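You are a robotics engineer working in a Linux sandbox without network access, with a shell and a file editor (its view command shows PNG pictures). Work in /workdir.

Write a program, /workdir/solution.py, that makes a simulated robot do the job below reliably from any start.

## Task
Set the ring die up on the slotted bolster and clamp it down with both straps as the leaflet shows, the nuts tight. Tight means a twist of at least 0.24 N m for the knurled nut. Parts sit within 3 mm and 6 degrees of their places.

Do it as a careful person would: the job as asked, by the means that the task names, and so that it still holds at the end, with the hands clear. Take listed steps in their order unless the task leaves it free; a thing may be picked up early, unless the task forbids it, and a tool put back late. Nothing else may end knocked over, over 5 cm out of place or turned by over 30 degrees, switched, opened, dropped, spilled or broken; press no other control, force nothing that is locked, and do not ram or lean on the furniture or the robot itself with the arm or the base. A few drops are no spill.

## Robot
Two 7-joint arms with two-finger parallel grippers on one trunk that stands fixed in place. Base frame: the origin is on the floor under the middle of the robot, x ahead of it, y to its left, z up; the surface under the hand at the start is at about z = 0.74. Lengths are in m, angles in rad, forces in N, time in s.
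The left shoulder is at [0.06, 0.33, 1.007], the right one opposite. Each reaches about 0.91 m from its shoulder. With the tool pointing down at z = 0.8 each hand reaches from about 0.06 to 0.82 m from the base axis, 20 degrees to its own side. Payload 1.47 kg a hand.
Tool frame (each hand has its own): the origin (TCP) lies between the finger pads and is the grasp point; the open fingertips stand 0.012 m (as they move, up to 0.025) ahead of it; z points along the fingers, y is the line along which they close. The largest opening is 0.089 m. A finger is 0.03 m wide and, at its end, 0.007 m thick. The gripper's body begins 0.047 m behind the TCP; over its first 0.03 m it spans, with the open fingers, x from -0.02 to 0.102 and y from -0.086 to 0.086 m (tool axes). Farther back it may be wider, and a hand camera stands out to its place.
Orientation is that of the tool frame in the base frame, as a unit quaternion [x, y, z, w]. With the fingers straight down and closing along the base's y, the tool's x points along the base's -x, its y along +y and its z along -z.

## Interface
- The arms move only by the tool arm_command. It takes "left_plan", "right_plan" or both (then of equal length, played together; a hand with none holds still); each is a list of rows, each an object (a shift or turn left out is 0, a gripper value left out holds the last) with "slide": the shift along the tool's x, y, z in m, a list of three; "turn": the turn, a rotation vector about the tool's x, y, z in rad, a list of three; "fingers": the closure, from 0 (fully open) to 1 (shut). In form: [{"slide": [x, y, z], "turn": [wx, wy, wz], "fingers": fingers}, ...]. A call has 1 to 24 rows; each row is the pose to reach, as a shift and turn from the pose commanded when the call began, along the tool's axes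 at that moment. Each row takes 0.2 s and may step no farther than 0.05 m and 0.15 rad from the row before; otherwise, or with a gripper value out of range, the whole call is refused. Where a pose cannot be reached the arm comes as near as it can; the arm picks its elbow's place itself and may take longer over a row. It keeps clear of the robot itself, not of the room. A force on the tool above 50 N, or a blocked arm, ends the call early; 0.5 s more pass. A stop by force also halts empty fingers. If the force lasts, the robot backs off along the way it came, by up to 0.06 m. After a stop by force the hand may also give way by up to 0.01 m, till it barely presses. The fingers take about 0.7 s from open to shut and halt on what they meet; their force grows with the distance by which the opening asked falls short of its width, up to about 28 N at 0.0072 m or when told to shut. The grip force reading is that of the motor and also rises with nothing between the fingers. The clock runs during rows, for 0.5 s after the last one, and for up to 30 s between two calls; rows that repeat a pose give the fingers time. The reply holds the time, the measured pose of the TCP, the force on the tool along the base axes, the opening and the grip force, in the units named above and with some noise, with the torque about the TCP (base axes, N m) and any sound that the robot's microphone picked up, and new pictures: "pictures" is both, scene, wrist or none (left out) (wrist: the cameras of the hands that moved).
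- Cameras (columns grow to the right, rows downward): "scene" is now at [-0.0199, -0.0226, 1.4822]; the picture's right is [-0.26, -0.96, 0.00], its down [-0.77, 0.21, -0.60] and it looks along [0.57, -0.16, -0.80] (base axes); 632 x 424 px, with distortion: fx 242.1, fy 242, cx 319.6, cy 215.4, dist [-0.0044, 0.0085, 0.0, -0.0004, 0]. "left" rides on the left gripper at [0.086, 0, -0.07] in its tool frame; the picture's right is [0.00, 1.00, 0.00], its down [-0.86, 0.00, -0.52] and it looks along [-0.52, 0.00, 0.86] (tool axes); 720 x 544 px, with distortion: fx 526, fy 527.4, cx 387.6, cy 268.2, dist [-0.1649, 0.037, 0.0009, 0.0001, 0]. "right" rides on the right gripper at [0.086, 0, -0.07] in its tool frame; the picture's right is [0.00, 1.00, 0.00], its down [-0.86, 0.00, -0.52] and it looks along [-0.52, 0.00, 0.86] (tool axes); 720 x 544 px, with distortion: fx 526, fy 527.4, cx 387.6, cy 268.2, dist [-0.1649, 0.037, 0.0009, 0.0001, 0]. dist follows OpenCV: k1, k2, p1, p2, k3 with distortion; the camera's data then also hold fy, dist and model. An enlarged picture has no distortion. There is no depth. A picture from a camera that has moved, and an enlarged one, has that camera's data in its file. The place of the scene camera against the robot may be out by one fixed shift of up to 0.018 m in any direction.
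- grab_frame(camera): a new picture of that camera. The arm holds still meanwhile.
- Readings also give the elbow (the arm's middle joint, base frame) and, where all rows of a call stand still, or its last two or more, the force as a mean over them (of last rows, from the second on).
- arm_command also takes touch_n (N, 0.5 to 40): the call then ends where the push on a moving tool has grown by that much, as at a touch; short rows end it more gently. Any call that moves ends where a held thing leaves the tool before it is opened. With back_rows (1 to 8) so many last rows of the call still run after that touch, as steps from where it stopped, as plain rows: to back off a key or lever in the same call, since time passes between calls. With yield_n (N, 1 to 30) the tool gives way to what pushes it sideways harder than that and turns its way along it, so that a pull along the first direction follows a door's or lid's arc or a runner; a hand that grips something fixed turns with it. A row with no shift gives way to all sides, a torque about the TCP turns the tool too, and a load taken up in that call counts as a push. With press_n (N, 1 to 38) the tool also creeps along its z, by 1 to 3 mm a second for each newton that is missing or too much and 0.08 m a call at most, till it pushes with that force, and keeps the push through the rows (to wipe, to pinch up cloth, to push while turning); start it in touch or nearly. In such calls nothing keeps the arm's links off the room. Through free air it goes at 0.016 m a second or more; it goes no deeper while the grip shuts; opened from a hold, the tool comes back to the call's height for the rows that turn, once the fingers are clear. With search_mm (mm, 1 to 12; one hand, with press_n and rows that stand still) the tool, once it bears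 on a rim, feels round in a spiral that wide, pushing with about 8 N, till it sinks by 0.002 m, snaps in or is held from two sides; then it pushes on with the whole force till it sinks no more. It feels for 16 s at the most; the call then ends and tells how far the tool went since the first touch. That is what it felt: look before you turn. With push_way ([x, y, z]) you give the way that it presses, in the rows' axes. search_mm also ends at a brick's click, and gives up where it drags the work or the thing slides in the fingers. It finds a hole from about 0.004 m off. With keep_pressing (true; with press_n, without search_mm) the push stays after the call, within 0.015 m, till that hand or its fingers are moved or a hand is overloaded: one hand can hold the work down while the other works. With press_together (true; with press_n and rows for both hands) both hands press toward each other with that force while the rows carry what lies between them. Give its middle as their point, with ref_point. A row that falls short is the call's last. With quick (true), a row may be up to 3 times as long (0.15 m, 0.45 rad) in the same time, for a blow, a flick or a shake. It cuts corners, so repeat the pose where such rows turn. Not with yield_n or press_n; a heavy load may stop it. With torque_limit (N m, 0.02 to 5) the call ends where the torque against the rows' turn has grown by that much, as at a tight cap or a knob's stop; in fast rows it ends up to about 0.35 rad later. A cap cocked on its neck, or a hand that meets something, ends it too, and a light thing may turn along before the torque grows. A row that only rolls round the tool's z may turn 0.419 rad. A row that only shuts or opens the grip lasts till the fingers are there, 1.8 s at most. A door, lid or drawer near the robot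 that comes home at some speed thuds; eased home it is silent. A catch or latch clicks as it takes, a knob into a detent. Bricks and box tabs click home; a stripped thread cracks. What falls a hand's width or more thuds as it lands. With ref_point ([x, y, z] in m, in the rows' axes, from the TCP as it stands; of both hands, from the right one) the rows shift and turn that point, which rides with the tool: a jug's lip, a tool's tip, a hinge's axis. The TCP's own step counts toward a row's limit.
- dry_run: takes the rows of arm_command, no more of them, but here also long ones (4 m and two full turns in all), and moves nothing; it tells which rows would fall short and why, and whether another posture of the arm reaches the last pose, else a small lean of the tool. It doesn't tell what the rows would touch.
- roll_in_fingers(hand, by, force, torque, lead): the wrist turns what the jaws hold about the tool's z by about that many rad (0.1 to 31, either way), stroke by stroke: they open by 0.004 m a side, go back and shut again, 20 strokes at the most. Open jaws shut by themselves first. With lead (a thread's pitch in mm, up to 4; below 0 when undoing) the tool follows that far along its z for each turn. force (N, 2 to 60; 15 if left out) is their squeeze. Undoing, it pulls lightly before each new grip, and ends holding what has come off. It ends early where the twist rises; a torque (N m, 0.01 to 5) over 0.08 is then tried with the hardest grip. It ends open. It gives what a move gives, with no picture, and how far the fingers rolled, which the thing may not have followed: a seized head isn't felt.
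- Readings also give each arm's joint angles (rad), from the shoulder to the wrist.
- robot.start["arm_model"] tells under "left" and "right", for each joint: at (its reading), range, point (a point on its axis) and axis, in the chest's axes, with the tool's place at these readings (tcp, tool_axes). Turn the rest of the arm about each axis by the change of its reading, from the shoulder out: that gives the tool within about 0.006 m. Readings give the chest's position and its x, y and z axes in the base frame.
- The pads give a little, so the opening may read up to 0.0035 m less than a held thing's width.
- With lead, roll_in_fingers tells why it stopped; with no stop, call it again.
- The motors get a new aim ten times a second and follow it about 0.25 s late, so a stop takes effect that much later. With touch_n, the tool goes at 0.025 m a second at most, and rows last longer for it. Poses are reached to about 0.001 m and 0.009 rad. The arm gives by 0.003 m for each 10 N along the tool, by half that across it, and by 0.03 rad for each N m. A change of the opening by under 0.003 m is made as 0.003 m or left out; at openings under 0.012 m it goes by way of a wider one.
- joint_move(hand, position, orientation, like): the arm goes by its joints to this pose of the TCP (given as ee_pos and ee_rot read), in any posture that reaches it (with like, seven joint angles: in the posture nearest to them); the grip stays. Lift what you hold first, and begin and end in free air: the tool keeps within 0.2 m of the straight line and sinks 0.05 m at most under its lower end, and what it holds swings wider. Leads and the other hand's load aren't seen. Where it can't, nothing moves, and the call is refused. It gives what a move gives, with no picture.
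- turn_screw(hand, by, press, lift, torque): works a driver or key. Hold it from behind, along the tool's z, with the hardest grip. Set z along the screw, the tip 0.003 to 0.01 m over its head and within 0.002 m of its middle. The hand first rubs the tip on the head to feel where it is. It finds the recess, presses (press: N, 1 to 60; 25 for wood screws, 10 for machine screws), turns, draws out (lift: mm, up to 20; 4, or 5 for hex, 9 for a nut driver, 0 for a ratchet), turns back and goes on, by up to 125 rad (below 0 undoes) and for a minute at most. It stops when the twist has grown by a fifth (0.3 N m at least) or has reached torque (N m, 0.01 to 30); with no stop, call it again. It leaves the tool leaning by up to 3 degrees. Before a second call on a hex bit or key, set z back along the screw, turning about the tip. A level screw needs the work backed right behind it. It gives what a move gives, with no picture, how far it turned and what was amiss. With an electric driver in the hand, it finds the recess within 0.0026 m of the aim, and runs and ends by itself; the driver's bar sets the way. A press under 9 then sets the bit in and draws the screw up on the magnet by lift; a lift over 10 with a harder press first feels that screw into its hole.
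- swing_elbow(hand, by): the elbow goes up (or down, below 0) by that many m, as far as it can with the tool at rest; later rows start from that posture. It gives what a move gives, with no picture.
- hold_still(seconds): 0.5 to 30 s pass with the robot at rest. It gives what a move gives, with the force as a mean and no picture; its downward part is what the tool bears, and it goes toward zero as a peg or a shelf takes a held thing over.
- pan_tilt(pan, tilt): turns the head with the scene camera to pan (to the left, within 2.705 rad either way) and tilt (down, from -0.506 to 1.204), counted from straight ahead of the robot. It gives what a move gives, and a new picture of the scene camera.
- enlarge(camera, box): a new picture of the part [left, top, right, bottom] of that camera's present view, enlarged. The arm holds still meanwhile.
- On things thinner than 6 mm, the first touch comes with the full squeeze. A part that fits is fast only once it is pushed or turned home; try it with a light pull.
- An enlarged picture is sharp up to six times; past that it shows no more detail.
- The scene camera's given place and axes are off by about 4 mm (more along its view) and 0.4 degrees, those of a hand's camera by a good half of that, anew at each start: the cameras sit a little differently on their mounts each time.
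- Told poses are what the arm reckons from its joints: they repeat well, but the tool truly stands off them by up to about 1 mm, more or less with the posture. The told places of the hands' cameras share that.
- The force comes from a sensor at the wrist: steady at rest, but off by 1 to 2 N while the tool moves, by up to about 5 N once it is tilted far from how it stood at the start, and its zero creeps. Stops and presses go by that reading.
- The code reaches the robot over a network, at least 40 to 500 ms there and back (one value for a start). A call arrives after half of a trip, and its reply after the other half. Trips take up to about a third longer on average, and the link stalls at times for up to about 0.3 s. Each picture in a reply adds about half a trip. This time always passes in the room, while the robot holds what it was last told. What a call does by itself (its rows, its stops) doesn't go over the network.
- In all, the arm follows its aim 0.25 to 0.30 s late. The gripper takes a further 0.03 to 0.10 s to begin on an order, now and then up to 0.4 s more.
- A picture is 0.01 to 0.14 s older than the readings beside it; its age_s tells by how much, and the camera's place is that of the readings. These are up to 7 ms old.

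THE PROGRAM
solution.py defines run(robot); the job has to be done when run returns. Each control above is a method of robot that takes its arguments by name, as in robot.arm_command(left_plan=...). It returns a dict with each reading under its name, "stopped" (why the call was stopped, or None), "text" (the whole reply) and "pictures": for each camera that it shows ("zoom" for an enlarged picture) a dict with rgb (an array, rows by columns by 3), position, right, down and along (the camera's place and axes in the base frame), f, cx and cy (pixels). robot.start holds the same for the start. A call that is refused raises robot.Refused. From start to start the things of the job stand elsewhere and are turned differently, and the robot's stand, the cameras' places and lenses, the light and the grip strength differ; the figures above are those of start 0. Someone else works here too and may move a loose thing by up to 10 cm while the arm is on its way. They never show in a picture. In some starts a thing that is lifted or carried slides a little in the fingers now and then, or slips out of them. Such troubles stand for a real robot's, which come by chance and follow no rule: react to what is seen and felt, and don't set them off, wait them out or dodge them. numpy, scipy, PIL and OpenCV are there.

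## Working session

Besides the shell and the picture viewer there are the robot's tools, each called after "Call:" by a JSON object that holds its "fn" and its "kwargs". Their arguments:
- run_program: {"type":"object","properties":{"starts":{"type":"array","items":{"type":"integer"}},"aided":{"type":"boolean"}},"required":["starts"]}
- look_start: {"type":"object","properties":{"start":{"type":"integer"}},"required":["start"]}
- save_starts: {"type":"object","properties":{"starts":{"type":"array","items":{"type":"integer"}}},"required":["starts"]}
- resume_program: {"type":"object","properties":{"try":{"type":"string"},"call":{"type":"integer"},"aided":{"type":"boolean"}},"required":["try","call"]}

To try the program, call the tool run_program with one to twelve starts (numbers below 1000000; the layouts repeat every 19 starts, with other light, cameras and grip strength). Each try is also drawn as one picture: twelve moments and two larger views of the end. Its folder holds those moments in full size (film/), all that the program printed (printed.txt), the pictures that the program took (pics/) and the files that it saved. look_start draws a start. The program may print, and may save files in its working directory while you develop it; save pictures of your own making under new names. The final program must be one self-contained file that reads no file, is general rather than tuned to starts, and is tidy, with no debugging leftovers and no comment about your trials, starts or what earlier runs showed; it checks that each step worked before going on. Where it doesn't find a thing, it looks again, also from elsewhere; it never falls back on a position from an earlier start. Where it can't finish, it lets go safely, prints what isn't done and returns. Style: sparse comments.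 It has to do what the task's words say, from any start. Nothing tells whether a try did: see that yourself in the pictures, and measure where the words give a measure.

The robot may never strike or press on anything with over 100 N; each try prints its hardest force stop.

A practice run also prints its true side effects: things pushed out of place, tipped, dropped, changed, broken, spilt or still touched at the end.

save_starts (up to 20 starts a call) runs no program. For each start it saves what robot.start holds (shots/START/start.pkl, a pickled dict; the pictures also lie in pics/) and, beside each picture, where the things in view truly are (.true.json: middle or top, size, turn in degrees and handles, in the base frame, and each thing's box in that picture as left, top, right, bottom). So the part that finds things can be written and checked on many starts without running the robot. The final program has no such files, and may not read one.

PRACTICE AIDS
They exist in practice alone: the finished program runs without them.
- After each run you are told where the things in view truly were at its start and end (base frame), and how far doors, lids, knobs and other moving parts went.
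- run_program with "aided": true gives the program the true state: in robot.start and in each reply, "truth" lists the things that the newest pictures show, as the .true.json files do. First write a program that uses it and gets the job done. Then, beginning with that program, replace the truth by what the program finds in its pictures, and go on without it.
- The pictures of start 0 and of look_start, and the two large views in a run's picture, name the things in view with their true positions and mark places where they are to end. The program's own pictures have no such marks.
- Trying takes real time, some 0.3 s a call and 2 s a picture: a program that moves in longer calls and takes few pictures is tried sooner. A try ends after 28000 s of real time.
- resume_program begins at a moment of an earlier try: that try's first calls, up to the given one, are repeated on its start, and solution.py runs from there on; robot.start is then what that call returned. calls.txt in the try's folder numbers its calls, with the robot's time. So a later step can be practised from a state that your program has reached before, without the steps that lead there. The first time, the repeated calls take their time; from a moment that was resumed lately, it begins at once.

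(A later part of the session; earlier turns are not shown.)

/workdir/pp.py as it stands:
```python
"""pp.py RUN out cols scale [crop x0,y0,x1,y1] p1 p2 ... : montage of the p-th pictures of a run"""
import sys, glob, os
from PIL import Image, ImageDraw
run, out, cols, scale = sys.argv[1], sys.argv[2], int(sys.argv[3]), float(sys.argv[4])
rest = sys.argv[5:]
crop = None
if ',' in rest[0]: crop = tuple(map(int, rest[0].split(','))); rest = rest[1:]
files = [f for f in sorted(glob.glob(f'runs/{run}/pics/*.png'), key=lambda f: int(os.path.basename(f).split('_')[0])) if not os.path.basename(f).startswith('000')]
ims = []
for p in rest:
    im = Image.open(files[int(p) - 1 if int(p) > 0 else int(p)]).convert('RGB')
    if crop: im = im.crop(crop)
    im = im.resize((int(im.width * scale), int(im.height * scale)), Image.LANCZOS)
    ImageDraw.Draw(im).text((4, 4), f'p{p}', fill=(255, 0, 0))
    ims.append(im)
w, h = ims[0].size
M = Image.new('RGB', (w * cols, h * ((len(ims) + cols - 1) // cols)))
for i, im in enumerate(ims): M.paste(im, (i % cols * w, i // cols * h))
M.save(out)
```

Call:
{"fn": "resume_program", "kwargs": {"try": "040_start137", "call": 198, "aided": true}}

```text
start 137: the program ran to its end; ended at 923 s after 130 calls; force stops 0; side effects: none; picture: runs/042_start137/film.png
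truly, at the start (base frame, m): die holder middle [0.38, -0.126, 0.749], turned 71.0 degrees; ring die middle [0.434, -0.383, 0.754], turned -140.0 degrees; tee bolt middle [0.355, 0.063, 0.776], turned -65.0 degrees; heel block middle [0.445, 0.052, 0.75], turned 101.0 degrees; clamp strap middle [0.565, 0.022, 0.746], turned -26.0 degrees; thick washer middle [0.433, -0.034, 0.744], turned 75.0 degrees; tee bolt middle [0.653, -0.25, 0.776], turned -74.0 degrees; heel block middle [0.442, -0.284, 0.75], turned -14.0 degrees; clamp strap middle [0.574, -0.394, 0.746], turned 122.0 degrees; thick washer middle [0.543, -0.494, 0.744], turned -121.0 degrees; knurled nut middle [0.697, -0.182, 0.749], turned 172.0 degrees; knurled nut middle [0.376, -0.523, 0.749], turned -159.0 degrees; clip carton middle [0.418, 0.17, 0.749], turned 0.0 degrees; tag carton middle [0.528, 0.17, 0.749], turned 0.0 degrees; slotted bolster middle [0.539, -0.21, 0.76], turned -90.0 degrees; brown mailer right inner wall middle [0.462, 0.241, 0.741], turned to 0.0 degrees (shut 90.0, open 0.0)
truly, at the end (base frame, m): die holder middle [0.548, -0.21, 0.777], turned 90.0 degrees; ring die middle [0.548, -0.21, 0.782], turned -23.0 degrees; tee bolt middle [0.548, -0.282, 0.784], turned 90.0 degrees; heel block middle [0.445, 0.052, 0.75], turned 101.0 degrees; clamp strap middle [0.565, 0.022, 0.746], turned -26.0 degrees; tee bolt middle [0.548, -0.138, 0.784], turned -91.0 degrees; heel block middle [0.523, -0.27, 0.779], turned 180.0 degrees; clamp strap middle [0.574, -0.394, 0.746], turned 123.0 degrees; thick washer middle [0.543, -0.494, 0.744], turned -121.0 degrees; knurled nut middle [0.697, -0.182, 0.749], turned 172.0 degrees; knurled nut middle [0.376, -0.523, 0.749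], turned -159.0 degrees; slotted bolster middle [0.539, -0.21, 0.76], turned -90.0 degrees; leaflet middle [0.852, -0.166, 0.873], turned -89.0 degrees; brown mailer left front ear middle [0.372, 0.561, 0.741], turned to -0.0 degrees (shut 90.0, open 0.0); brown mailer left inner wall middle [0.462, 0.639, 0.741], turned to 0.0 degrees (shut 90.0, open 0.0); brown mailer left wall top middle [0.462, 0.605, 0.741], turned to 0.0 degrees (shut 90.0, open 0.0)
truly, parts that move: brown mailer right inner wall turns from 90 (shut) to 0 (open) degrees: 0 at the start, 0 to 0 on the way, 0 at the end; brown mailer left front ear turns from 90 (shut) to 0 (open) degrees: -0 at the start, -0 to -0 on the way, -0 at the end; brown mailer left inner wall turns from 90 (shut) to 0 (open) degrees: 0 at the start, 0 to 0 on the way, 0 at the end; brown mailer left wall top turns from 90 (shut) to 0 (open) degrees: 0 at the start, 0 to 0 on the way, 0 at the end; brown mailer left outer wall turns from 90 (shut) to 0 (open) degrees: -0 at the start, -0 to -0 on the way, -0 at the end; brown mailer front wall turns from 90 (shut) to 0 (open) degrees: 0 at the start, 0 to 0 on the way, 0 at the end
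Trying again: there is no room for the fingers at the heel.
Trying again: the heel cannot be taken.
Trying again: the heel cannot be taken.
", line 1884, in _experiment
    job.persist(job.set_up, step)
    ~~~~~~~~~~~^^^^^^^^^^^^^^^^^^
  File "solution.py", line 1744, in persist
    return action(*details)
  File "solution.py", line 1695, in set_up
    self.fetch(kind)
    ~~~~~~~~~~^^^^^^
  File "solution.py", line 1510, in fetch
    raise GraveTrouble(f'the {kind} cannot be taken')
<run_path>.GraveTrouble: the heel cannot be taken
```

```bash
cd /workdir; grep -E "drag|pressed|tracked|found|TROUBLE" runs/042_start137/log.txt | head -22 | cut -c1-120; python3 -c "
import json
for l in open('runs/042_start137/truth.txt'):
    p,t=json.loads(l)
    if p in (39,43,46,50,55): print(p,[x[1:] for x in t if 'heel' in x[0] and x[1][0]>0.5])
"; python3 pp.py 042_start137 dbg/a.png 3 1.6 230,90,560,360 1 2 3
```

```text
145 p39 tracked heel [ 522.8 -271.1  779.7] [ 0.2 -1.5  9.9] 0.75
147 p40 TROUBLE there is no room for the fingers at the heel
156 p42 drag heel [ 0.6  0.  -1.7] [-10.7 -25.9   0. ]
157 p42  pressed [ 0.8  0.2 -1.9] [-3.4  0.1  4.8]
158 p42  dragged [-10.7 -25.9  -5. ] [-1.1  0.2 -0.7]
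163 p44 tracked heel [ 522.4 -271.1  780. ] [-0.3 -1.2  9.9] 0.78
168 p45 drag heel [-0.  -0.2 -1.7] [-28.   0.   0.]
169 p45  pressed [ 0.7  0.3 -2.3] [-3.5  0.5  4.5]
170 p45  dragged [-27.9  -0.2  -3.8] [-0.6  0.3  1.9]
175 p47 tracked heel [ 521.6 -270.1  779.9] [-0.5 -0.7 10. ] 0.79
182 p49 drag heel [ 0.6 -0.  -1.9] [-10.7 -25.9   0. ]
183 p49  pressed [ 0.6  0.1 -2.1] [-2.4 -0.9  4.8]
184 p49  dragged [-11.4 -26.2  -4.5] [-1.3  0.3 -0.6]
189 p51 tracked heel [ 522.5 -270.4  779.7] [-0.  -0.8 10. ] 0.79
189 p51 TROUBLE the heel cannot be taken
198 p53 drag heel [ 0.3 -0.1 -0.9] [-10.7 -25.9   0. ]
199 p53  pressed [ 0.3  0.  -1. ] [-3.7 -0.2  5.6]
200 p53  dragged [-11.3 -26.3  -4.3] [-1.4  0.4  0.1]
205 p55 tracked heel [ 522.6 -270.1  779.7] [-0.1 -0.6 10. ] 0.75
210 p56 drag heel [-0.4  0.1 -0.9] [-28.   0.   0.]
211 p56  pressed [-0.1  0.2 -1.1] [-4.1 -0.1  5.9]
212 p56  dragged [-26.5  -0.2  -2.3] [0.8 0.2 3.4]
39 [[[0.523, -0.271, 0.78], 180.0, 171]]
43 [[[0.522, -0.271, 0.78], 180.0, 172]]
46 [[[0.522, -0.27, 0.78], 180.0, 173]]
50 [[[0.522, -0.27, 0.779], 180.0, 175]]
55 [[[0.522, -0.27, 0.779], 180.0, 175]]
```

View /workdir/dbg/a.png

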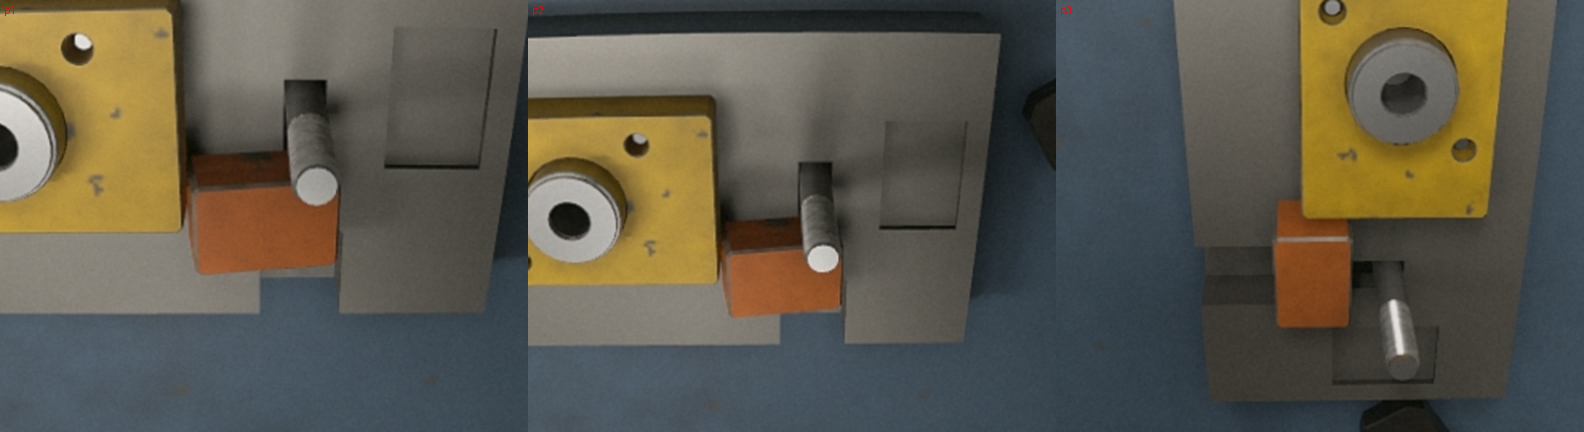

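```bash
cd /workdir; ls; wc -l src/*.py; cat build.sh; diff -r src_v2f src | head -200
```

```text
__pycache__
build.sh
chk.sh
dbg
devcam.py
devlib.py
dropall.py
hist.py
kin.py
lg.sh
log.txt
mont.py
pics
plotq.py
pp.py
runs
shots
solution.py
solution_038.py
src
src_v1
src_v2a
src_v2b
src_v2c
src_v2d
src_v2e
src_v2f
start0
survey_dev.py
tr.sh
  254 src/a_geom.py
  241 src/b_cam.py
  402 src/c_bench.py
  221 src/d_arm.py
  666 src/e_job.py
   89 src/z_dev.py
 1873 total
#!/bin/bash
# build.sh [final] | build.sh resume RUN CALL [experiment.py]
cd /workdir
if [ "$1" = final ]; then cat src/[a-y]*.py | grep -v '#dev$' > solution.py
else
  cat src/*.py > solution.py
  if [ "$1" = resume ]; then echo "_RESUME = '/workdir/runs/$2/state_$3.pkl'" >> solution.py; [ -n "$4" ] && cat $4 >> solution.py; fi
  if [ "$1" = exp ]; then cat $2 >> solution.py; fi
fi
python3 -m py_compile solution.py && wc -l solution.py
diff -r src_v2f/a_geom.py src/a_geom.py
9a10
> from scipy.spatial import KDTree
diff -r src_v2f/e_job.py src/e_job.py
83a84,101
> def choose_drag(arm, thing, bench):
>     """The pose that sets the shut fingertips on a thing and the way that draws it best into the open, if any."""
>     own, cloud = apply(thing.pose, thing.shape.cloud), bench.cloud(thing)
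>     walls = np.vstack([cloud, bench.clutter()])
>     walls = KDTree(walls[walls[:, 2] > own[:, 2].min() + 5 * MM, :2])
>     top, boxes = (*thing.middle[:2], own[:, 2].max() + tip_depth(0)), hand_boxes(0)
>     turns, most, best = np.arange(16) * PI / 8, 0, None
>     for way in 0.028 * np.c_[np.cos(turns), np.sin(turns), 0 * turns]:
>         free = sum(min(walls.query((own + t * way)[:, :2])[0].min(), 0.03) for t in (0.2, 0.4, 0.7, 1))
>         tried = bench.failures(frame(thing.middle + way), 1.3)
>         for pose in (hand_pose(top, turn) for turn in turns):
>             room = min(clearance(shifted(pose, t * way - (0, 0, 4 * MM)), boxes, cloud) for t in (0, 0.5, 1))
>             merit = (free + min(room, 8 * MM)) / (1 + 2 * tried)
>             if merit > most and room > 2 * MM and arm.works_at(pose):
>                 most, best = merit, (pose, way)
>     return best
> 
> 
339a358,376
>     def drag(self, thing):
>         """Draw a thing that leaves the fingers no room a little way along under their tips."""
>         arm, bench = self.right, self.bench
>         if (plan := choose_drag(arm, thing, bench)) is None:
>             return
>         pose, way = plan
>         bench.awkward.append(frame(thing.middle + way))
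>         self.travel(arm, raised(pose, 0.05), 0)
>         if arm.feel(raised(pose, -4 * MM), 3, 0.01):
>             pressed = raised(arm.tool, -3 * MM)
>             log('drag', thing.kind, (arm.tool - pose)[:3, 3] * 1e3, way * 1e3)  #dev
>             arm.play([pressed] * 2)
>             log(' pressed', (arm.tool - pose)[:3, 3] * 1e3, arm.reading('force'))  #dev
>             arm.feel(shifted(arm.aim, way), 15, 0.02)
>             log(' dragged', (arm.tool - pose)[:3, 3] * 1e3, arm.reading('force'))  #dev
>             thing.pose, thing.score = shifted(thing.pose, way), 1.0
>         bench.forget(thing)
>         arm.go(raised(arm.aim, 0.06))
> 
351a389,390
>                 if turn % 2 and thing in bench.things:
>                     self.drag(thing)
```

```bash
cd /workdir; cat src/e_job.py
```

```text
# ---------------------------------------------------------------- grasps

# in mm: the fingertips' height over a thing's foot
TIPS = {'bolt': 45, 'holder': 4, 'die': 20, 'heel': 7, 'strap': 2.5, 'washer': 1.7, 'nut': 4}
LEANS = [(0, 0, 0), (0, 0.2, 0), (0, -0.2, 0), (0, 0.35, 0), (0, -0.35, 0), (0.12, 0, 0), (-0.12, 0, 0)]
TIPS_BACK = 0.42  # the tilt from which all but a bolt tip back onto their feet

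Grasp = namedtuple('Grasp', 'merit room pose spot width gap')


def pinches(thing, any_way):
    """Where the fingers can close on a thing: frames in it whose y runs across, each with the corners so spanned."""
    kind, blocks, oblong_kind = thing.kind, thing.shape.blocks, SYMMETRY[thing.kind] == PI
    period = (PI / 2 if oblong_kind else PI / 12) if any_way else SYMMETRY[kind] or PI / 12
    first = 0 if thing.upright or oblong_kind else np.arctan2(thing.pose[2, 1], thing.pose[2, 0])
    height = TIPS[kind] * MM if thing.upright or kind == 'bolt' else HEIGHT[kind] / 2
    found = [(level((0, 0, height), first + turn), blocks[-1][0]) for turn in np.arange(0, 6.2, period)]
    if not thing.upright:
        middle = level((0, 0, HEIGHT[kind] / 2), first)
        found += [(middle @ frame(turn=(turn, 0, 0)), thing.shape.corners) for turn in (PI / 2, -PI / 2)]
        if kind == 'bolt':
            found += [(level((0, 0, 4.5 * MM), turn), blocks[0][0]) for turn in np.arange(4) * PI / 2]
    return found


def stances(thing, any_way):
    """Hand poses that close on a thing: each with the spot it closes on, the width there and what speaks against it."""
    sinks, leans = (0,), LEANS if any_way else LEANS[:1]
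    if not thing.upright:
        sinks, leans = (6 * MM, 2 * MM), LEANS[:5] + [(0, -0.56, 0)]
    if any_way and (thing.upright or SYMMETRY[thing.kind] == PI):  # straight sides may be held by their tops
        sinks += (-0.3 * HEIGHT[thing.kind],)
    floor = thing.shape.bottom(thing.pose)
    for spot, corners in pinches(thing, any_way):
        size, spot = np.ptp(apply(inverse(spot), corners), axis=0), thing.pose @ spot
        width, along = size[1], 0 if abs(spot[2, 0]) < abs(spot[2, 2]) else 2
        if abs(spot[2, 1]) > 0.25:
            continue
        farthest = max(0.012, 0.25 * size[along])
        for offset, sink, lean in product(farthest * np.array([0, 0.5, -0.5, 1, -1] if any_way else [0]), sinks, leans):
            tips = hand_pose(spot[:3, 3] + offset * spot[:3, along], np.arctan2(-spot[0, 1], spot[1, 1]))
            tips = tips @ frame((0.007 * np.sign(lean[1]) * thing.upright, 0, 0), lean) @ frame((0, 0, sink))
            dip = 0.0155 * abs(np.sin(lean[1])) + (width / 2 + 0.012) * abs(lean[0])
            pose = raised(tips, max(floor + 1.7 * MM + dip - tips[2, 3], 0)) @ frame((0, 0, -tip_depth(width)))
            cost = 0.04 * abs(offset) + 6 * MM * (abs(lean[1]) + 4 * abs(lean[0])) + 0.02 * abs(spot[2, 1])
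            if abs((inverse(pose) @ spot)[0, 3]) < farthest + 1.5 * MM:
                yield pose, spot, width, cost - 0.3 * sink


def righted(kind, hold):
    """How the hand can set down a thing held so: on its foot or nearly, or from upside down on its side; else None."""
    x, y, z = hold[:3, 2]
    lean = np.arctan2(x, -z)
    tilt = PI / 2 if lean > 2.2 else np.clip(lean - 0.6, 0, TIPS_BACK * (kind != 'bolt'))
    if abs(y) < 0.3 and -0.6 < lean - tilt < 1.13:
        return resting(kind, -tilt * hold[1, :3])


def choose_grasp(arm, thing, bench, any_way=False, without=None):
    """The best way to take a thing: as its step needs it or, for moving it about, in any way."""
    cloud, clutter = (points[np.linalg.norm(points[:, :2] - thing.middle[:2], axis=1) < 0.2]
                      for points in (bench.cloud(thing, without), bench.clutter()))
    best = Grasp(-1, -1, None, None, 0, 0)
    for pose, spot, width, cost in sorted(stances(thing, any_way), key=lambda stance: stance[3]):
        hold = inverse(pose) @ thing.pose
        rest = None if thing.upright else righted(thing.kind, hold)
        cost += 0.3 * MM * abs(arm.wrist(pose) - arm.wrist(arm.aim)) + 3 * MM * bench.failures(pose)
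        if 7 * MM + 0.03 * (rest is not None) - cost < best.merit or not arm.works_at(pose):
            continue
        for gap in np.minimum(width + np.array([12, 8, 5]) * MM, OPEN):
            boxes, slack = hand_boxes(gap), (gap - width) / 2
            room, free = clearance(pose, boxes, cloud), clearance(pose, boxes, clutter)
            merit = min(room, slack) + 0.1 * min(room, 0.01) + 0.5 * min(max(free, -3 * MM) - slack, 0) - cost
            if rest is not None and min(room, free) > 2 * MM:
                down = rest @ inverse(hold)
                merit += 0.03 + min(lowest(down, boxes), 0) / 2 - 0.012 * abs(lean_of(down)[1])
            if merit > best.merit:
                best = Grasp(merit, min(room, slack), pose, spot, width, gap)
    return best


def choose_drag(arm, thing, bench):
    """The pose that sets the shut fingertips on a thing and the way that draws it best into the open, if any."""
    own, cloud = apply(thing.pose, thing.shape.cloud), bench.cloud(thing)
    walls = np.vstack([cloud, bench.clutter()])
    walls = KDTree(walls[walls[:, 2] > own[:, 2].min() + 5 * MM, :2])
    top, boxes = (*thing.middle[:2], own[:, 2].max() + tip_depth(0)), hand_boxes(0)
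    turns, most, best = np.arange(16) * PI / 8, 0, None
    for way in 0.028 * np.c_[np.cos(turns), np.sin(turns), 0 * turns]:
        free = sum(min(walls.query((own + t * way)[:, :2])[0].min(), 0.03) for t in (0.2, 0.4, 0.7, 1))
        tried = bench.failures(frame(thing.middle + way), 1.3)
        for pose in (hand_pose(top, turn) for turn in turns):
            room = min(clearance(shifted(pose, t * way - (0, 0, 4 * MM)), boxes, cloud) for t in (0, 0.5, 1))
            merit = (free + min(room, 8 * MM)) / (1 + 2 * tried)
            if merit > most and room > 2 * MM and arm.works_at(pose):
                most, best = merit, (pose, way)
    return best


def closed_on(tool, grasp, thing):
    """The thing's pose in the tool frame, once the fingers have squared and centred it."""
    spot = inverse(tool) @ grasp.spot
    squared = frame(spot[:3, 3] * (1, 0, 1), np.cross(spot[:3, 1], (0, -1, 0))) @ frame(turn=turn_of(spot))
    return squared @ inverse(grasp.spot) @ thing.pose


def free_spot(arm, bench):
    """The tool pose that sets the held thing on bare bench: righted, or else so that the next grasp can right it."""
    kind, thing, boxes = arm.thing.kind, arm.thing, hand_boxes(arm.gap + 0.01)
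    if (rest := righted(kind, arm.hold)) is None:
        rest = resting(kind, turn_of(thing.pose))
    stands = rest[2, 2] > 0.9
    hand = rest @ inverse(arm.hold)
    hands = [raised(hand, max(-lowest(hand, boxes), 0))]
    if not stands:
        later = [pose for pose, *_ in stances(Thing(kind, rest), True)
                 if righted(kind, inverse(pose) @ rest) is not None]
        hands += sorted(later, key=lambda pose: lean_of(pose)[1])[:1]
    cloud = np.vstack([bench.cloud(thing), bench.clutter()[::3]])
    room = bench.room(thing)[::6, ::6].ravel()
    places = GRID[::6, ::6].reshape(-1, 2)
    need = np.linalg.norm(apply(rest, thing.shape.corners)[:, :2], axis=1).max() + (0.035 if stands else 0.05)
    cost = np.linalg.norm(places - arm.tool[:2, 3], axis=1) - 10 * np.minimum(room, need)
    for shoulder in (arm.shoulder, SHOULDERS['right']):
        cost += abs(np.linalg.norm(places - shoulder[:2], axis=1) - 0.47) > 0.19
    least, best = np.inf, None
    for index, yaw in product(np.argsort(cost)[:600:2], np.arange(24) * PI / 12):
        if cost[index] > least - 0.04:
            break
        poses = [level((*places[index], bench.z), yaw) @ hand for hand in hands]
        tight = [max(0.012 - clearance(pose, boxes, cloud), 0) if arm.works_at(pose) else 1 for pose in poses]
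        total = cost[index] + 0.02 * abs(arm.wrist(poses[0]) - arm.wrist(arm.aim)) + 50 * tight[0] + 20 * sum(tight[1:])
        total += 0.3 * bench.failures(poses[0], 3)
        if total < least:
            least, best = total, poses[0]
    return best


# ---------------------------------------------------------------- the job

# what goes where on the bolster, in the leaflet's order: kind, x and the foot's height (mm)
STEPS = [('bolt', SLOT, FLOOR), ('bolt', -SLOT, FLOOR), ('holder', 0, TOP), ('die', 0, TOP),
         ('heel', POCKET, TOP - 3), ('heel', -POCKET, TOP - 3), ('strap', SLOT, 46), ('strap', -SLOT, 46),
         ('washer', SLOT, 58), ('washer', -SLOT, 58), ('nut', SLOT, 66), ('nut', -SLOT, 66)]
# in mm over its seat: where a thing meets the rim of its place, and where it may stop (the nut on its thread)
ENTRY = {'bolt': 20, 'holder': 12, 'die': 18, 'heel': 3, 'strap': 34, 'washer': 22, 'nut': 14}
SHORT = {'bolt': 1.5, 'holder': 2, 'die': 1.5, 'heel': 1.5, 'strap': 3, 'washer': 3.5, 'nut': 10.5}
PITCH, THREAD, BOLT_PLAY = 1.5 * MM, 9 * MM, 0.7 * MM
SNUG, TIGHT, FIRM = 0.18, 0.28, 0.36  # twists on a nut: as it bears, the least that will do, and the aim
SWING = 2.4  # how far the wrist turns to either side
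STATIONS = [hand_pose((0.52, y, HIGH), side * PI / 2) for y, side in ((-0.42, 1), (-0.12, 1), (-0.02, -1), (-0.25, -1))]
MORE_STATIONS = [hand_pose((x, y, 1.04), heading) for x, y, heading in (
    (0.42, -0.4, -PI / 2), (0.55, -0.45, 0), (0.55, -0.2, 0), (0.5, 0, 0), (0.42, 0.12, PI / 2), (0.38, -0.15, PI / 2))]


class Job:
    def __init__(self, robot):
        self.right, self.left = Arm(robot, 'right'), Arm(robot, 'left')
        self.bench = Bench()
        self.done = {}  # the steps that are done, each with its thing

    # ------------------------------------------------------------ moving and looking

    def travel(self, arm, goal, gap=None):
        """Up, across and down to the goal, clear of all that stands on the bench."""
        bench = self.bench
        arm.unwind()
        cloud, boxes = np.vstack([bench.cloud(arm.thing), bench.clutter()[::3]]), arm.boxes(gap)
        floor = bench.z + HEIGHT['bolt'] * ('bolt' in bench.missing())
        way, height = [arm.aim, goal], min(arm.aim[2, 3] + 0.03, goal[2, 3])
        if max(abs(lean_of(pose)[1]) for pose in way) > FAR_LEAN and abs(arm.wrist(goal) - arm.wrist(arm.aim)) > 0.3:
            way[1:1] = [hand_pose(pose[:3, 3], yaw_of(pose)) for pose in way]
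        for pose in way[:1] + [pose for a, b in zip(way, way[1:]) for pose in arm.route(a, b, 0.012)]:
            height += lift_needed(raised(pose, height - pose[2, 3]), boxes, cloud, floor, 12 * MM)
        way[-1] = raised(goal, lift_needed(goal, boxes, cloud, bench.z, 10 * MM))
        way = [raised(pose, max(height - pose[2, 3], 0)) for pose in way] + way[-1:]
        arm.go(*(arm.within(pose) for pose in way), gap=gap)

    def hover(self, arm, pose, rise, back, gap=None):
        """Go to where the camera sees the spot of that tool pose almost straight on."""
        above = pose @ frame((0, 0, -rise))
        aside = above @ frame((-back, 0, 0))
        self.travel(arm, aside if arm.reaches(aside) else above, gap)

    def look(self, arm, wanted=None):
        view = arm.look()
        if arm.thing is not None:
            arm.thing.pose = arm.tool @ arm.hold
        self.bench.review(view, arm.thing, wanted)
        return view

    def look_from(self, poses, wanted=None):
        for pose in poses:
            if self.right.reaches(self.right.within(pose)) and not self.bench.failures(pose):
                with self.bench.trying(pose):
                    self.travel(self.right, pose, OPEN)
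                yield self.look(self.right, wanted)

    def round_about(self, place, rise):
        """Poses from which the right hand's camera sees a place from four sides."""
        heading = yaw_of(self.right.aim)
        return [hand_pose(place + (0, 0, rise), heading + turn) @ frame((rise / 2 - 0.05, 0, 0))
                for turn in (0, PI / 2, -PI / 2, PI)]

    def find(self, kind):
        """Look round till all things of a kind are known: first where one was lost, then all over the bench."""
        bench, views = self.bench, []
        if kind not in bench.missing():
            return
        places = [np.append(thing.middle[:2], bench.z) for thing in bench.lost if thing.kind == kind]
        for view in self.look_from((self.round_about(places[-1], 0.2) if places else []) + STATIONS + MORE_STATIONS):
            views.append(view)
            if kind in bench.missing() and len(views) > 1:
                bench.track_down(kind, views)
            if kind not in bench.missing():
                return
        bench.adopt(bench.doubtful, 0.35)

    def survey(self):
        views = []
        for pose in STATIONS + MORE_STATIONS:
            self.travel(self.right, pose, OPEN)
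            views.append(self.right.look())
            if len(views) >= len(STATIONS):
                self.bench = Bench()
                self.bench.take_in(views)
                if self.bench.all('bolster'):
                    return views
        raise Trouble('the bolster was not found')

    def gauge(self, overviews):
        """Find the camera's seat on the right hand by sight and the bolster's height by touch, and map the bench."""
        arm, bolster = self.right, self.bench.bolster
        views = [view for view in overviews if view.shows(apply(bolster.pose, bolster.shape.corners)).mean() > 0.5]
        for turn in (0, PI, PI / 2, -PI / 2):
            pose = hand_pose(apply(bolster.pose, (0, 0, 0.14)), yaw_of(bolster.pose) + turn) @ frame((-0.02, 0, 0))
            if arm.reaches(pose) and sum(view not in overviews for view in views) < 2:
                self.travel(arm, pose)
                views.append(arm.look())
        _, bolster.pose, support = calibrate(views, bolster.pose, 0.01, 0.01)
        if support < 0.5:
            raise Trouble('the bolster was not made out')
        gap = 0.02
        spot = hand_pose(apply(bolster.pose, (0, -0.035, TOP * MM + tip_depth(gap))), yaw_of(arm.aim))
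        self.travel(arm, raised(spot, 0.03), gap)
        arm.go(raised(spot, 0.015))
        if not arm.feel(raised(spot, -0.018), 3, 0.004):
            raise Trouble('the bolster was not felt')
        log('felt', (arm.tool - spot)[2, 3] * 1e3)  #dev
        bolster.pose[2, 3] = arm.tool[2, 3] - tip_depth(arm.gap) - TOP * MM
        arm.go(raised(spot, 0.04))
        mount, bolster.pose, support = calibrate(views, bolster.pose, 0.01, 0.2 * MM)
        log('cal', bolster.pose[:3, 3] * 1e3, support, mount[:3, 3] * 1e3, turn_of(mount) * 1e3)  #dev
        if support < 0.5:
            raise Trouble('the bolster is not as high as it was felt')
        arm.mount, arm.gauged = mount, True
        for view in overviews:
            view.pose = view.told @ mount
        self.bench = Bench(bolster)
        self.bench.take_in(overviews)

    def gauge_left(self):
        arm, bolster = self.left, self.bench.bolster
        place = bolster.pose[:3, 3] + (0, 0, 0.17)
        self.travel(arm, hand_pose(place - 0.08 * unit(place - arm.shoulder) * (1, 1, 0), PI / 2))
< truncated lines 268-379 >
...nch, arm = self.bench, self.right
        for turn in range(6):
            things = [thing for thing in bench.all(kind) if thing.loose]
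            if not things:
                raise GraveTrouble(f'no {kind} was found')
            thing = max(things, key=lambda thing: 1 if bench.astray(thing) else choose_grasp(arm, thing, bench).merit)
            if not bench.astray(thing) and choose_grasp(arm, thing, bench).room > 2 * MM:
                return self.pick(arm, thing)
            if not (self.relay(thing) or any(self.relay(other) for other in self.in_the_way(thing))):
                next(self.look_from(self.round_about(thing.middle, 0.12)[turn % 4:], thing), None)
                if turn % 2 and thing in bench.things:
                    self.drag(thing)
            self.find(kind)
        raise GraveTrouble(f'the {kind} cannot be taken')

    def in_the_way(self, thing):
        """The loose things that hem that one in, first those whose going helps most."""
        def ease(without):
            return max(choose_grasp(arm, thing, self.bench, True, without).merit for arm in (self.right, self.left))

        now = ease(None)
        gains = {other: ease(other) - now + MM * (apart(other.pose, thing.pose) < 0.055) for other in self.bench.things
                 if other.loose and other is not thing and apart(other.pose, thing.pose) < 0.12}
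        return [other for other in sorted(gains, key=gains.get, reverse=True) if gains[other] > 0.5 * MM]

    # ------------------------------------------------------------ setting things in

    def seat(self, step):
        _, x, z = step
        return self.bench.bolster.pose @ frame(np.array([x, LINE, z]) * MM)

    def goal(self, arm, seat):
        """The tool pose that puts the held thing on that seat, with the least turn of the wrist."""
        period = SYMMETRY[arm.thing.kind]
        turns = np.arange(0, 2 * PI - 0.01, period) if period else yaw_of(arm.hold) + np.arange(4) * PI / 2
        poses = [seat @ level((0, 0, 0), turn) @ inverse(arm.hold) for turn in turns]
        boards = self.bench.cloud(*self.bench.things)
        return min(poses, key=lambda pose: abs(arm.wrist(pose) - arm.wrist(arm.aim)) + 10 * (not arm.reaches(pose))
                   + 3 * (abs(arm.wrist(pose)) > 2.3) + 5 * (clearance(pose, arm.boxes(), boards) < 0.02))

    def locate(self, view, step):
        """The seat's pose as this picture has it: on the bolster, or on the part that guides the thing."""
        bench, bolster = self.bench, self.bench.bolster
        spread = (2 * MM, 2 * MM, 0.3 * MM, 0, 0, 0.005)
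        seen, support, _ = fit([view], bolster.shape, bolster.pose, spread, 2 * MM, bench.bodies(bolster))
        if support < 0.5:
            self.right.gauged = bool(self.done)
            raise Trouble('the bolster is not where it was')
        bolster.pose = sighted(view, seen, 'bolster', bench.z)
        seat = self.seat(step)
        for guide in [guide for guide in bench.all(GUIDE.get(step[0])) if apart(guide.pose, seat) < 0.01]:
            seen, support, _ = fit([view], guide.shape, guide.pose, spread, 2 * MM, bench.bodies(guide))
            seen = sighted(view, seen, guide.kind, guide.pose[2, 3])
            log(' guide', apply(inverse(bolster.pose), seen[:3, 3]) * 1e3, support)  #dev
            if support > 0.45 and apart(seen, seat) < 2.5 * MM:
                guide.pose[:2, 3] = seat[:2, 3] = seen[:2, 3]
        return seat

    def insert(self, arm, step):
        """Carry the held thing to its place, a bolt to the mouth of its slot, and let it down there."""
        kind, _, z = step
        entry = ENTRY[kind] * MM
        to_mouth = frame((0, (MOUTH - LINE) * MM * (kind == 'bolt'), 0))
        seen = self.in_hand(arm, arm.look(), arm.hold, 2.5 * MM)
        self.hover(arm, self.goal(arm, self.seat(step) @ to_mouth), max(entry + 0.03, 0.095 - z * MM), 0.045)
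        view = self.look(arm)
        self.in_hand(arm, view, seen, 1.2 * MM)
        seat = self.locate(view, step)
        goal = self.goal(arm, seat @ to_mouth)
        arm.go(raised(goal, arm.aim[2, 3] - goal[2, 3]), raised(goal, entry + 5 * MM))
        self.lower(arm, goal, kind)
        return seat

    def lower(self, arm, goal, kind):
        """Down to the goal; where the thing lands on the rim, try the likeliest spot that is still untried."""
        entry, allowed = ENTRY[kind] * MM, SHORT[kind] * MM
        spots = np.mgrid[-24:25, -24:25].reshape(2, -1).T * 0.1 * MM
        odds = np.exp(-0.5 * (np.linalg.norm(spots, axis=1) / (0.8 * MM)) ** 2)
        aim, lag, first = goal, np.zeros(2), []
        for _ in range(4 if kind == 'die' else 10):
            if kind != 'die' or self.wring(arm, raised(aim, entry)):
                arm.feel(raised(aim, -3 * MM), 4.5, 0.008, first)
            if allowed < (arm.tool - goal)[2, 3] < entry - 5 * MM:
                log(' rub', (arm.tool - goal)[:3, 3] * 1e3, arm.reading('force'))  #dev
                arm.feel(raised(aim, -3 * MM), 9, 0.008)
            *tried, rest = (arm.tool - goal)[:3, 3]
            log(' down', (arm.tool - goal)[:3, 3] * 1e3, (aim - goal)[:2, 3] * 1e3, arm.reading('force'), arm.gap * 1e3)  #dev
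            if rest < allowed and arm.holds():
                return
            if not arm.holds() or rest < entry - 5 * MM:
                break
            odds *= 1 - 0.9 * np.exp(-(np.linalg.norm(spots - tried, axis=1) / (0.45 * MM)) ** 4)
            lag += 0.5 * ((arm.tool - aim)[:2, 3] - lag)
            aim = shifted(goal, (*spots[odds.argmax()] - lag, 0))
            if kind == 'die':
                arm.go(raised(arm.tool, 6 * MM), raised(aim, entry + 4 * MM))
            else:
                first = [raised(arm.aim, 3 * MM)]
                first += [raised(aim, rest + up * MM) for up in (4, 4, 2.5, 1, 0, -1, -2, -3)]
        raise Trouble(f'the {kind} did not go in')

    def wring(self, arm, rim):
        """Set the die lightly on its bore and twist it to and fro till it sinks; a harder push would cant it."""
        arm.play([raised(rim, up * MM) for up in (2, 1, 0, -1, -2, -2.6, -2.6)])
        for turn, push in ((0.4, 3.5), (-0.4, 4), (0.4, 4.5), (-0.4, 5), (0.4, 5)):
            log(' wring', (arm.tool - rim)[:3, 3] * 1e3, arm.reading('force'))  #dev
            if not 0.9 * MM < (rim - arm.tool)[2, 3] < 3.2 * MM:
                break
            end = raised(rim, -push * MM) @ level((0, 0, 0), turn)
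            arm.play(arm.route(arm.aim, end, 0.03) + [end])
        return (rim - arm.tool)[2, 3] > 3.2 * MM

    def slide(self, arm, seat):
        """Draw the held bolt along its slot to the end."""
        along = seat[:3, 1]
        for _ in range(4):
            rest = (seat - arm.tool @ arm.hold)[:3, 3] @ along
            if rest < 0.8 * MM:
                break
            arm.go(shifted(raised(arm.tool, 0.4 * MM), -MM * along))
            arm.feel(shifted(arm.aim, (rest + 4 * MM) * along), 6, 0.015)
            log(' slid', (inverse(seat) @ arm.tool @ arm.hold)[:3, 3] * 1e3, arm.reading('force'))  #dev

    def regrip(self, arm, centre, wrist):
        """Let go of the nut, turn the hand round it to that wrist angle and grip again; gives the idle twist."""
        start, gap = arm.wrist(arm.tool), arm.width + 0.012
        arm.grip(gap)
        arm.roll(hand_pose(centre, arm.bearing(centre) - start), wrist - start, 0.4, gap)
        idle = arm.twist
        arm.grip(0)
        if not arm.holds():
            raise Trouble('the nut is not between the fingers')
        return idle

    def run_down(self, arm, seat):
        """Spin the nut down its thread, stroke by stroke round the bolt's axis, till it bears on the washer."""
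        top = shifted(arm.tool, (*(seat - arm.tool @ arm.hold)[:2, 3], 0))[:3, 3]
        needed = 2 * PI * np.clip((arm.tool @ arm.hold - seat)[2, 3] + BOLT_PLAY, 0, THREAD) / PITCH
        turned, slowly, start = 0.0, False, arm.wrist(arm.tool)
        for stroke in range(18):
            centre = top - (0, 0, PITCH * min(turned, needed) / (2 * PI))
            slowly |= turned > needed - 3.2
            if stroke:
                self.regrip(arm, centre, start := -SWING)
            pose = hand_pose(centre, arm.bearing(centre) - start)
            if slowly:
                arm.roll(pose, SWING - start, 0.12, 0, torque_limit=SNUG)
            else:
                arm.roll(raised(pose, -BOLT_PLAY), min(SWING - start, needed - 3 - turned), 0.4, 0, torque_limit=SNUG)
            turned += arm.wrist(arm.tool) - start
            log(' stroke', turned, needed, slowly, arm.stopped_by('torque'), arm.reading('force'), arm.gap * 1e3)  #dev
            if slowly and arm.stopped_by('torque'):
                return
            slowly |= arm.stopped_by('torque') and stroke > 0
        raise Trouble('the nut did not reach the washer')

    def tighten(self, arm, seat):
        """Turn the nut on in short steps, reading the twist after each: a stop by torque would ease it again."""
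        centre = np.append(apply(seat, (0, 1.5 * MM, 0))[:2], arm.tool[2, 3])
        # Gripped along the slot and eased, the nut draws the bolt back to the slot's end.
        self.regrip(arm, centre, wrap(arm.bearing(centre) - yaw_of(seat), PI) + 0.4)
        for turn in (-0.8, 0.8):
            arm.roll(arm.aim, turn, 0.12, 0)
        idle, twists = self.regrip(arm, centre, 0.4), [0, 0]
        seen = []  #dev
        while twists[-2] < FIRM and arm.wrist(arm.aim) < SWING and arm.roll(arm.aim, 0.1, 0.12, 0):
            twists = sorted(twists + [arm.twist - idle])
            seen.append('%.2f' % (arm.twist - idle))  #dev
        log(' twist', twists[-2], 'grip', arm.reading('finger_force'), ' '.join(seen))  #dev
        if twists[-2] < TIGHT:
            raise Trouble('the nut did not come tight')

    def sits(self, views, thing, seat):
        """Whether the pictures show the thing on its seat; it takes two to tell its height and tilt."""
        free = len(views) > 1
        spread = (3 * MM, 3 * MM, 3 * MM * free, 0.02 * free, 0.02 * free, 0.1 * bool(SYMMETRY[thing.kind]))
        seen, support, _ = fit(views, thing.shape, seat, spread, 3 * MM, self.bench.bodies(thing))
        off = inverse(seat) @ seen
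        log(' sits', thing.kind, off[:3, 3] * 1e3, np.degrees(turn_of(off)), support)  #dev
        return support > 0.45 and np.linalg.norm(off[:3, 3]) < (2.9 if free else 2.3) * MM and angle(off) < 0.09

    def begun(self, step):
        """A bolt that is in its slot already, or a nut that is on its thread."""
        for thing in self.bench.all(step[0]):
            x, y, z = (inverse(self.seat(step)) @ thing.pose)[:3, 3] / MM
            if thing.kind in ('bolt', 'nut') and thing.loose and thing.upright and \
                    abs(x) < 4 and -60 < y < 4 and -5 < z < 12:
                return thing

    def set_up(self, step):
        arm, kind = self.right, step[0]
        if not arm.gauged:
            self.gauge(self.survey())
        self.find(kind)
        if thing := self.begun(step):
            self.pick(arm, thing)
            seat = self.seat(step)
        else:
            self.fetch(kind)
            seat = self.insert(arm, step)
        if kind == 'bolt':
            self.slide(arm, seat)
        if kind == 'nut':
            self.run_down(arm, seat)
            self.tighten(arm, self.seat(step))
        thing, seat = self.release(arm), self.seat(step)
        thing.seated = True
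        views = [self.look(arm)]
        more = self.look_from(self.round_about(seat[:3, 3], 0.12)[1:])
        while not self.sits(views, thing, seat):
            if (view := next(more, None)) is None:
                self.bench.forget(thing)
                raise Trouble(f'the {kind} does not sit right')
            views.append(view)
        thing.pose, self.done[step] = seat, thing

    # ------------------------------------------------------------ the whole

    def recover(self):
        """Get both hands empty and clear after a step that went wrong."""
        for arm in (self.left, self.right):
            for _ in range(2):
                if arm.holds() and not arm.feel(raised(arm.aim, 0.045), 15, 0.025):
                    with suppress(Trouble):
                        self.put_down(arm)
            if arm.holds():
                arm.feel(raised(arm.aim, self.bench.z - arm.aim[2, 3]), 4, 0.02)
            if arm.thing is not None or arm.tool[2, 3] < self.bench.z + 0.2:
                if arm.thing is not None:
                    thing, arm.thing = arm.thing, None
                    pose = arm.tool @ arm.hold
                    way = (thing.pose - pose)[:3, 3]
                    thing.pose = shifted(pose, unit(way) * min(np.linalg.norm(way), 0.05))
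                    self.bench.forget(thing)
                arm.play([arm.tool], min(arm.gap + 0.012, OPEN) if arm.pinches() else None)
                arm.play(arm.route(arm.aim, arm.within(arm.aim @ frame((0, 0, -0.07)))))
            if arm.stuck:
                arm.get_clear(self.bench.z)
            if arm is self.left and apart(arm.tool, PARKED['left']) > 0.02:
                self.travel(arm, PARKED['left'])

    def persist(self, action, *details):
        tries = 0
        while True:
            try:
                if tries:
                    self.recover()
                return action(*details)
            except Trouble as trouble:
                log('TROUBLE', trouble)  #dev
                if (tries := tries + trouble.weight) >= 12:
                    raise
                print(f'Trying again: {trouble}.')

    def inspect(self):
        """Look the finished set-up over, and strike what has shifted from the steps that are done."""
        views = list(self.look_from(self.round_about(self.bench.bolster.pose[:3, 3], 0.2)[:3]))
        for step, thing in list(self.done.items()):
            if thing.kind in ('die', 'strap', 'nut') and not self.sits(views, thing, self.seat(step)):
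                del self.done[step]

    def work(self):
        self.left.jump(PARKED['left'])
        self.right.jump(STATIONS[0])
        self.finish()  #dev
    def finish(self):  #dev
        for step in STEPS:
            if step in self.done: continue  #dev
            checkpoint(self, STEPS.index(step))  #dev
            self.persist(self.set_up, step)
        self.persist(self.inspect)
        log('DONE' if len(self.done) == 12 else 'DONE BUT SHIFTED')  #dev

    def leave(self):
        self.recover()
        self.travel(self.right, PARKED['right'])


def run(robot):
    job = Job(robot)
    for action in (job.work, lambda: job.persist(job.leave)):
        try:
            action()
        except Exception as trouble:
            print(f'Stopped: {trouble}.')
    undone = [f'{"right" if x > 0 else "left"} {kind}' if x else kind
              for kind, x, z in STEPS if (kind, x, z) not in job.done]
    print('Not done: ' + ', '.join(undone) + '.' if undone else 'The die is set up and clamped.')
```

```bash
cd /workdir; cat /tmp/s2.py; echo ----; cat /tmp/s1.py; echo; cat src/z_dev.py; ls runs | tail -20
```

```text
def _experiment(job, tag):
    robot = job.right.robot
    for arm in (job.left, job.right):
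        arm.note(robot.start); arm.aim = arm.tool
    kind, at = _STUCK
    step = STEPS[tag]
    thing = min((t for t in job.bench.all(kind) if t.loose), key=lambda t: np.linalg.norm(t.middle[:2] - _FROM))
    thing.pose = level(at); thing.score = 1.0
    job.bench.forget(thing)
    job.persist(job.set_up, step)
    log('DONE step')
_STUCK = 'nut', (0.52, -0.191, 0.74); _FROM = (0.5, -0.2)
----
def _experiment(job, tag):
    robot = job.right.robot
    for arm in (job.left, job.right):
        arm.note(robot.start); arm.aim = arm.tool
    kind, at = _STUCK
    step = STEPS[tag]
    thing = min((t for t in job.bench.all(kind) if t.loose), key=lambda t: np.linalg.norm(t.middle[:2] - _FROM))
    thing.pose = level(at); thing.score = 1.0
    job.bench.forget(thing)
    job.persist(job.set_up, step)
    log('DONE step')
_STUCK = 'heel', (0.523, -0.271, 0.77); _FROM = (0.442, -0.284)



import json, pickle, io, sys, time as _time, traceback as _tb
np.set_printoptions(suppress=True, linewidth=200)
_calls = [0, 0]
_log = []
_RESUME = None
def log(*items):
    out = ' '.join(str(np.round(np.asarray(i, float), 1)) if isinstance(i, (np.ndarray, list)) else '%.2f' % i if isinstance(i, (float, np.floating)) else str(i) for i in items)
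    _log.append(f'{_calls[0]} p{_calls[1]} {out}')
    try:
        open('log.txt', 'w').write('\n'.join(_log) + '\n')
    except OSError:
        pass
    if out.startswith(('DONE',)):
        print(_log[-1][:110])
_trace = []
_armed, _job, _dropped, _DROP, _SEED, _rng = [False], [None], set(), {}, 0, None
_insert = Job.insert
def _hooked(self, arm, step):
    _job[0] = self
    _armed[0] = step not in _dropped and _rng.random() < _DROP.get(step[0], 0)
    _dropped.add(step)
    try:
        return _insert(self, arm, step)
    finally:
        _armed[0] = False
Job.insert = _hooked
class _Robot:
    def __init__(self, robot):
        self._r, self.start, self.Refused = robot, robot.start, robot.Refused
    def __getattr__(self, name):
        f = getattr(self._r, name)
        def g(*a, **k):
            _calls[0] += 1
            drop = _armed[0] and name == 'arm_command' and 'pictures' not in k
            if drop:
                _armed[0] = False
                rows = k['right_plan']
                at = int(_rng.integers(2, len(rows)))
                rows[at]['fingers'] = max(0, 1 - (_job[0].right.gap + 0.012) / OPEN)
                k['right_plan'] = rows[:at + 2]
                log('DROP', _job[0].right.thing.kind, at, len(rows))
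            r = f(*a, **k)
            if drop:
                r['stopped'] = 'the held thing left the tool'
            if r.get('pictures') and 'truth' in r:
                open('truth.txt', 'a').write(json.dumps([_calls[1] + 1, [[t['name'], t['centre'], t['yaw'], t['tilt']] for t in r['truth'] if 'centre' in t and 'yaw' in t and 'tilt' in t]]) + '\n')
            _calls[1] += len(r.get('pictures') or {})
            h = k.get('hand') or ('left' if 'left_plan' in k else 'right')
            if h + '_ee_pos' in r:
                opts = {n: v for n, v in k.items() if not n.endswith('plan') and n not in ('position', 'orientation', 'like', 'hand')}
                _trace.append(f"{_calls[0]} p{_calls[1]} t={r['time']:.0f} {name} {h} {opts} pos={np.round(np.array(r[h + '_ee_pos']) * 1e3, 1)} rot={np.round(r[h + '_ee_rot'], 3)} F={r[h + '_force']} M={r[h + '_moment']} q={np.round(r[h + '_joint angles'], 2)} gap={r[h + '_finger_gap'] * 1e3:.1f} grip={r[h + '_finger_force']} {r['stopped'] or ''} {[(n, r[n]) for n in r if 'sound' in n or 'heard' in n]}")
                open('trace.txt', 'w').write('\n'.join(_trace) + '\n')
            return r
        return g
class _P(pickle.Pickler):
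    def persistent_id(self, o):
        if isinstance(o, _Robot): return ('robot',)
        if isinstance(o, type) and globals().get(o.__name__) is o and o.__module__ == __name__: return ('class', o.__name__)
        if isinstance(o, Shape):
            for k, s in SHAPES.items():
                if s is o: return ('shape', k)
        if isinstance(o, dict) and 'pictures' in o and 'text' in o: return ('reply',)
def _load(path, robot):
    class U(pickle.Unpickler):
        def persistent_load(self, pid):
            return robot if pid[0] == 'robot' else robot.start if pid[0] == 'reply' else globals()[pid[1]] if pid[0] == 'class' else SHAPES[pid[1]]
    return U(open(path, 'rb')).load()
def checkpoint(job, tag):
    import gzip
    b = io.BytesIO(); _P(b).dump((job, tag, list(_calls)))
    open(f'state_{_calls[0]}.pkl', 'wb').write(b.getvalue())
_run = run
def run(robot):
    t = _time.time()
    r = _Robot(robot)
    globals()['_rng'] = np.random.default_rng([_SEED, int(abs(sum(robot.start['right_ee_pos'])) * 1e4)])
    try:
        if _RESUME:
            job, tag, calls = _load(_RESUME, r)
            _calls[:] = calls
            _experiment(job, tag) if '_experiment' in globals() else job.finish()
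        else:
            _run(r)
    except Exception:
        log('CRASH', _tb.format_exc())
        print(_tb.format_exc()[-400:])
    log('real time', _time.time() - t, 'cpu', _time.process_time())
038_start1003
038_start1004
038_start1005
038_start1006
038_start1007
038_start1008
038_start1009
039_start1002
039_start1003
039_start1004
039_start1006
039_start1009
040_start136
040_start137
040_start138
040_start139
040_start140
040_start141
041_start137
042_start137
```

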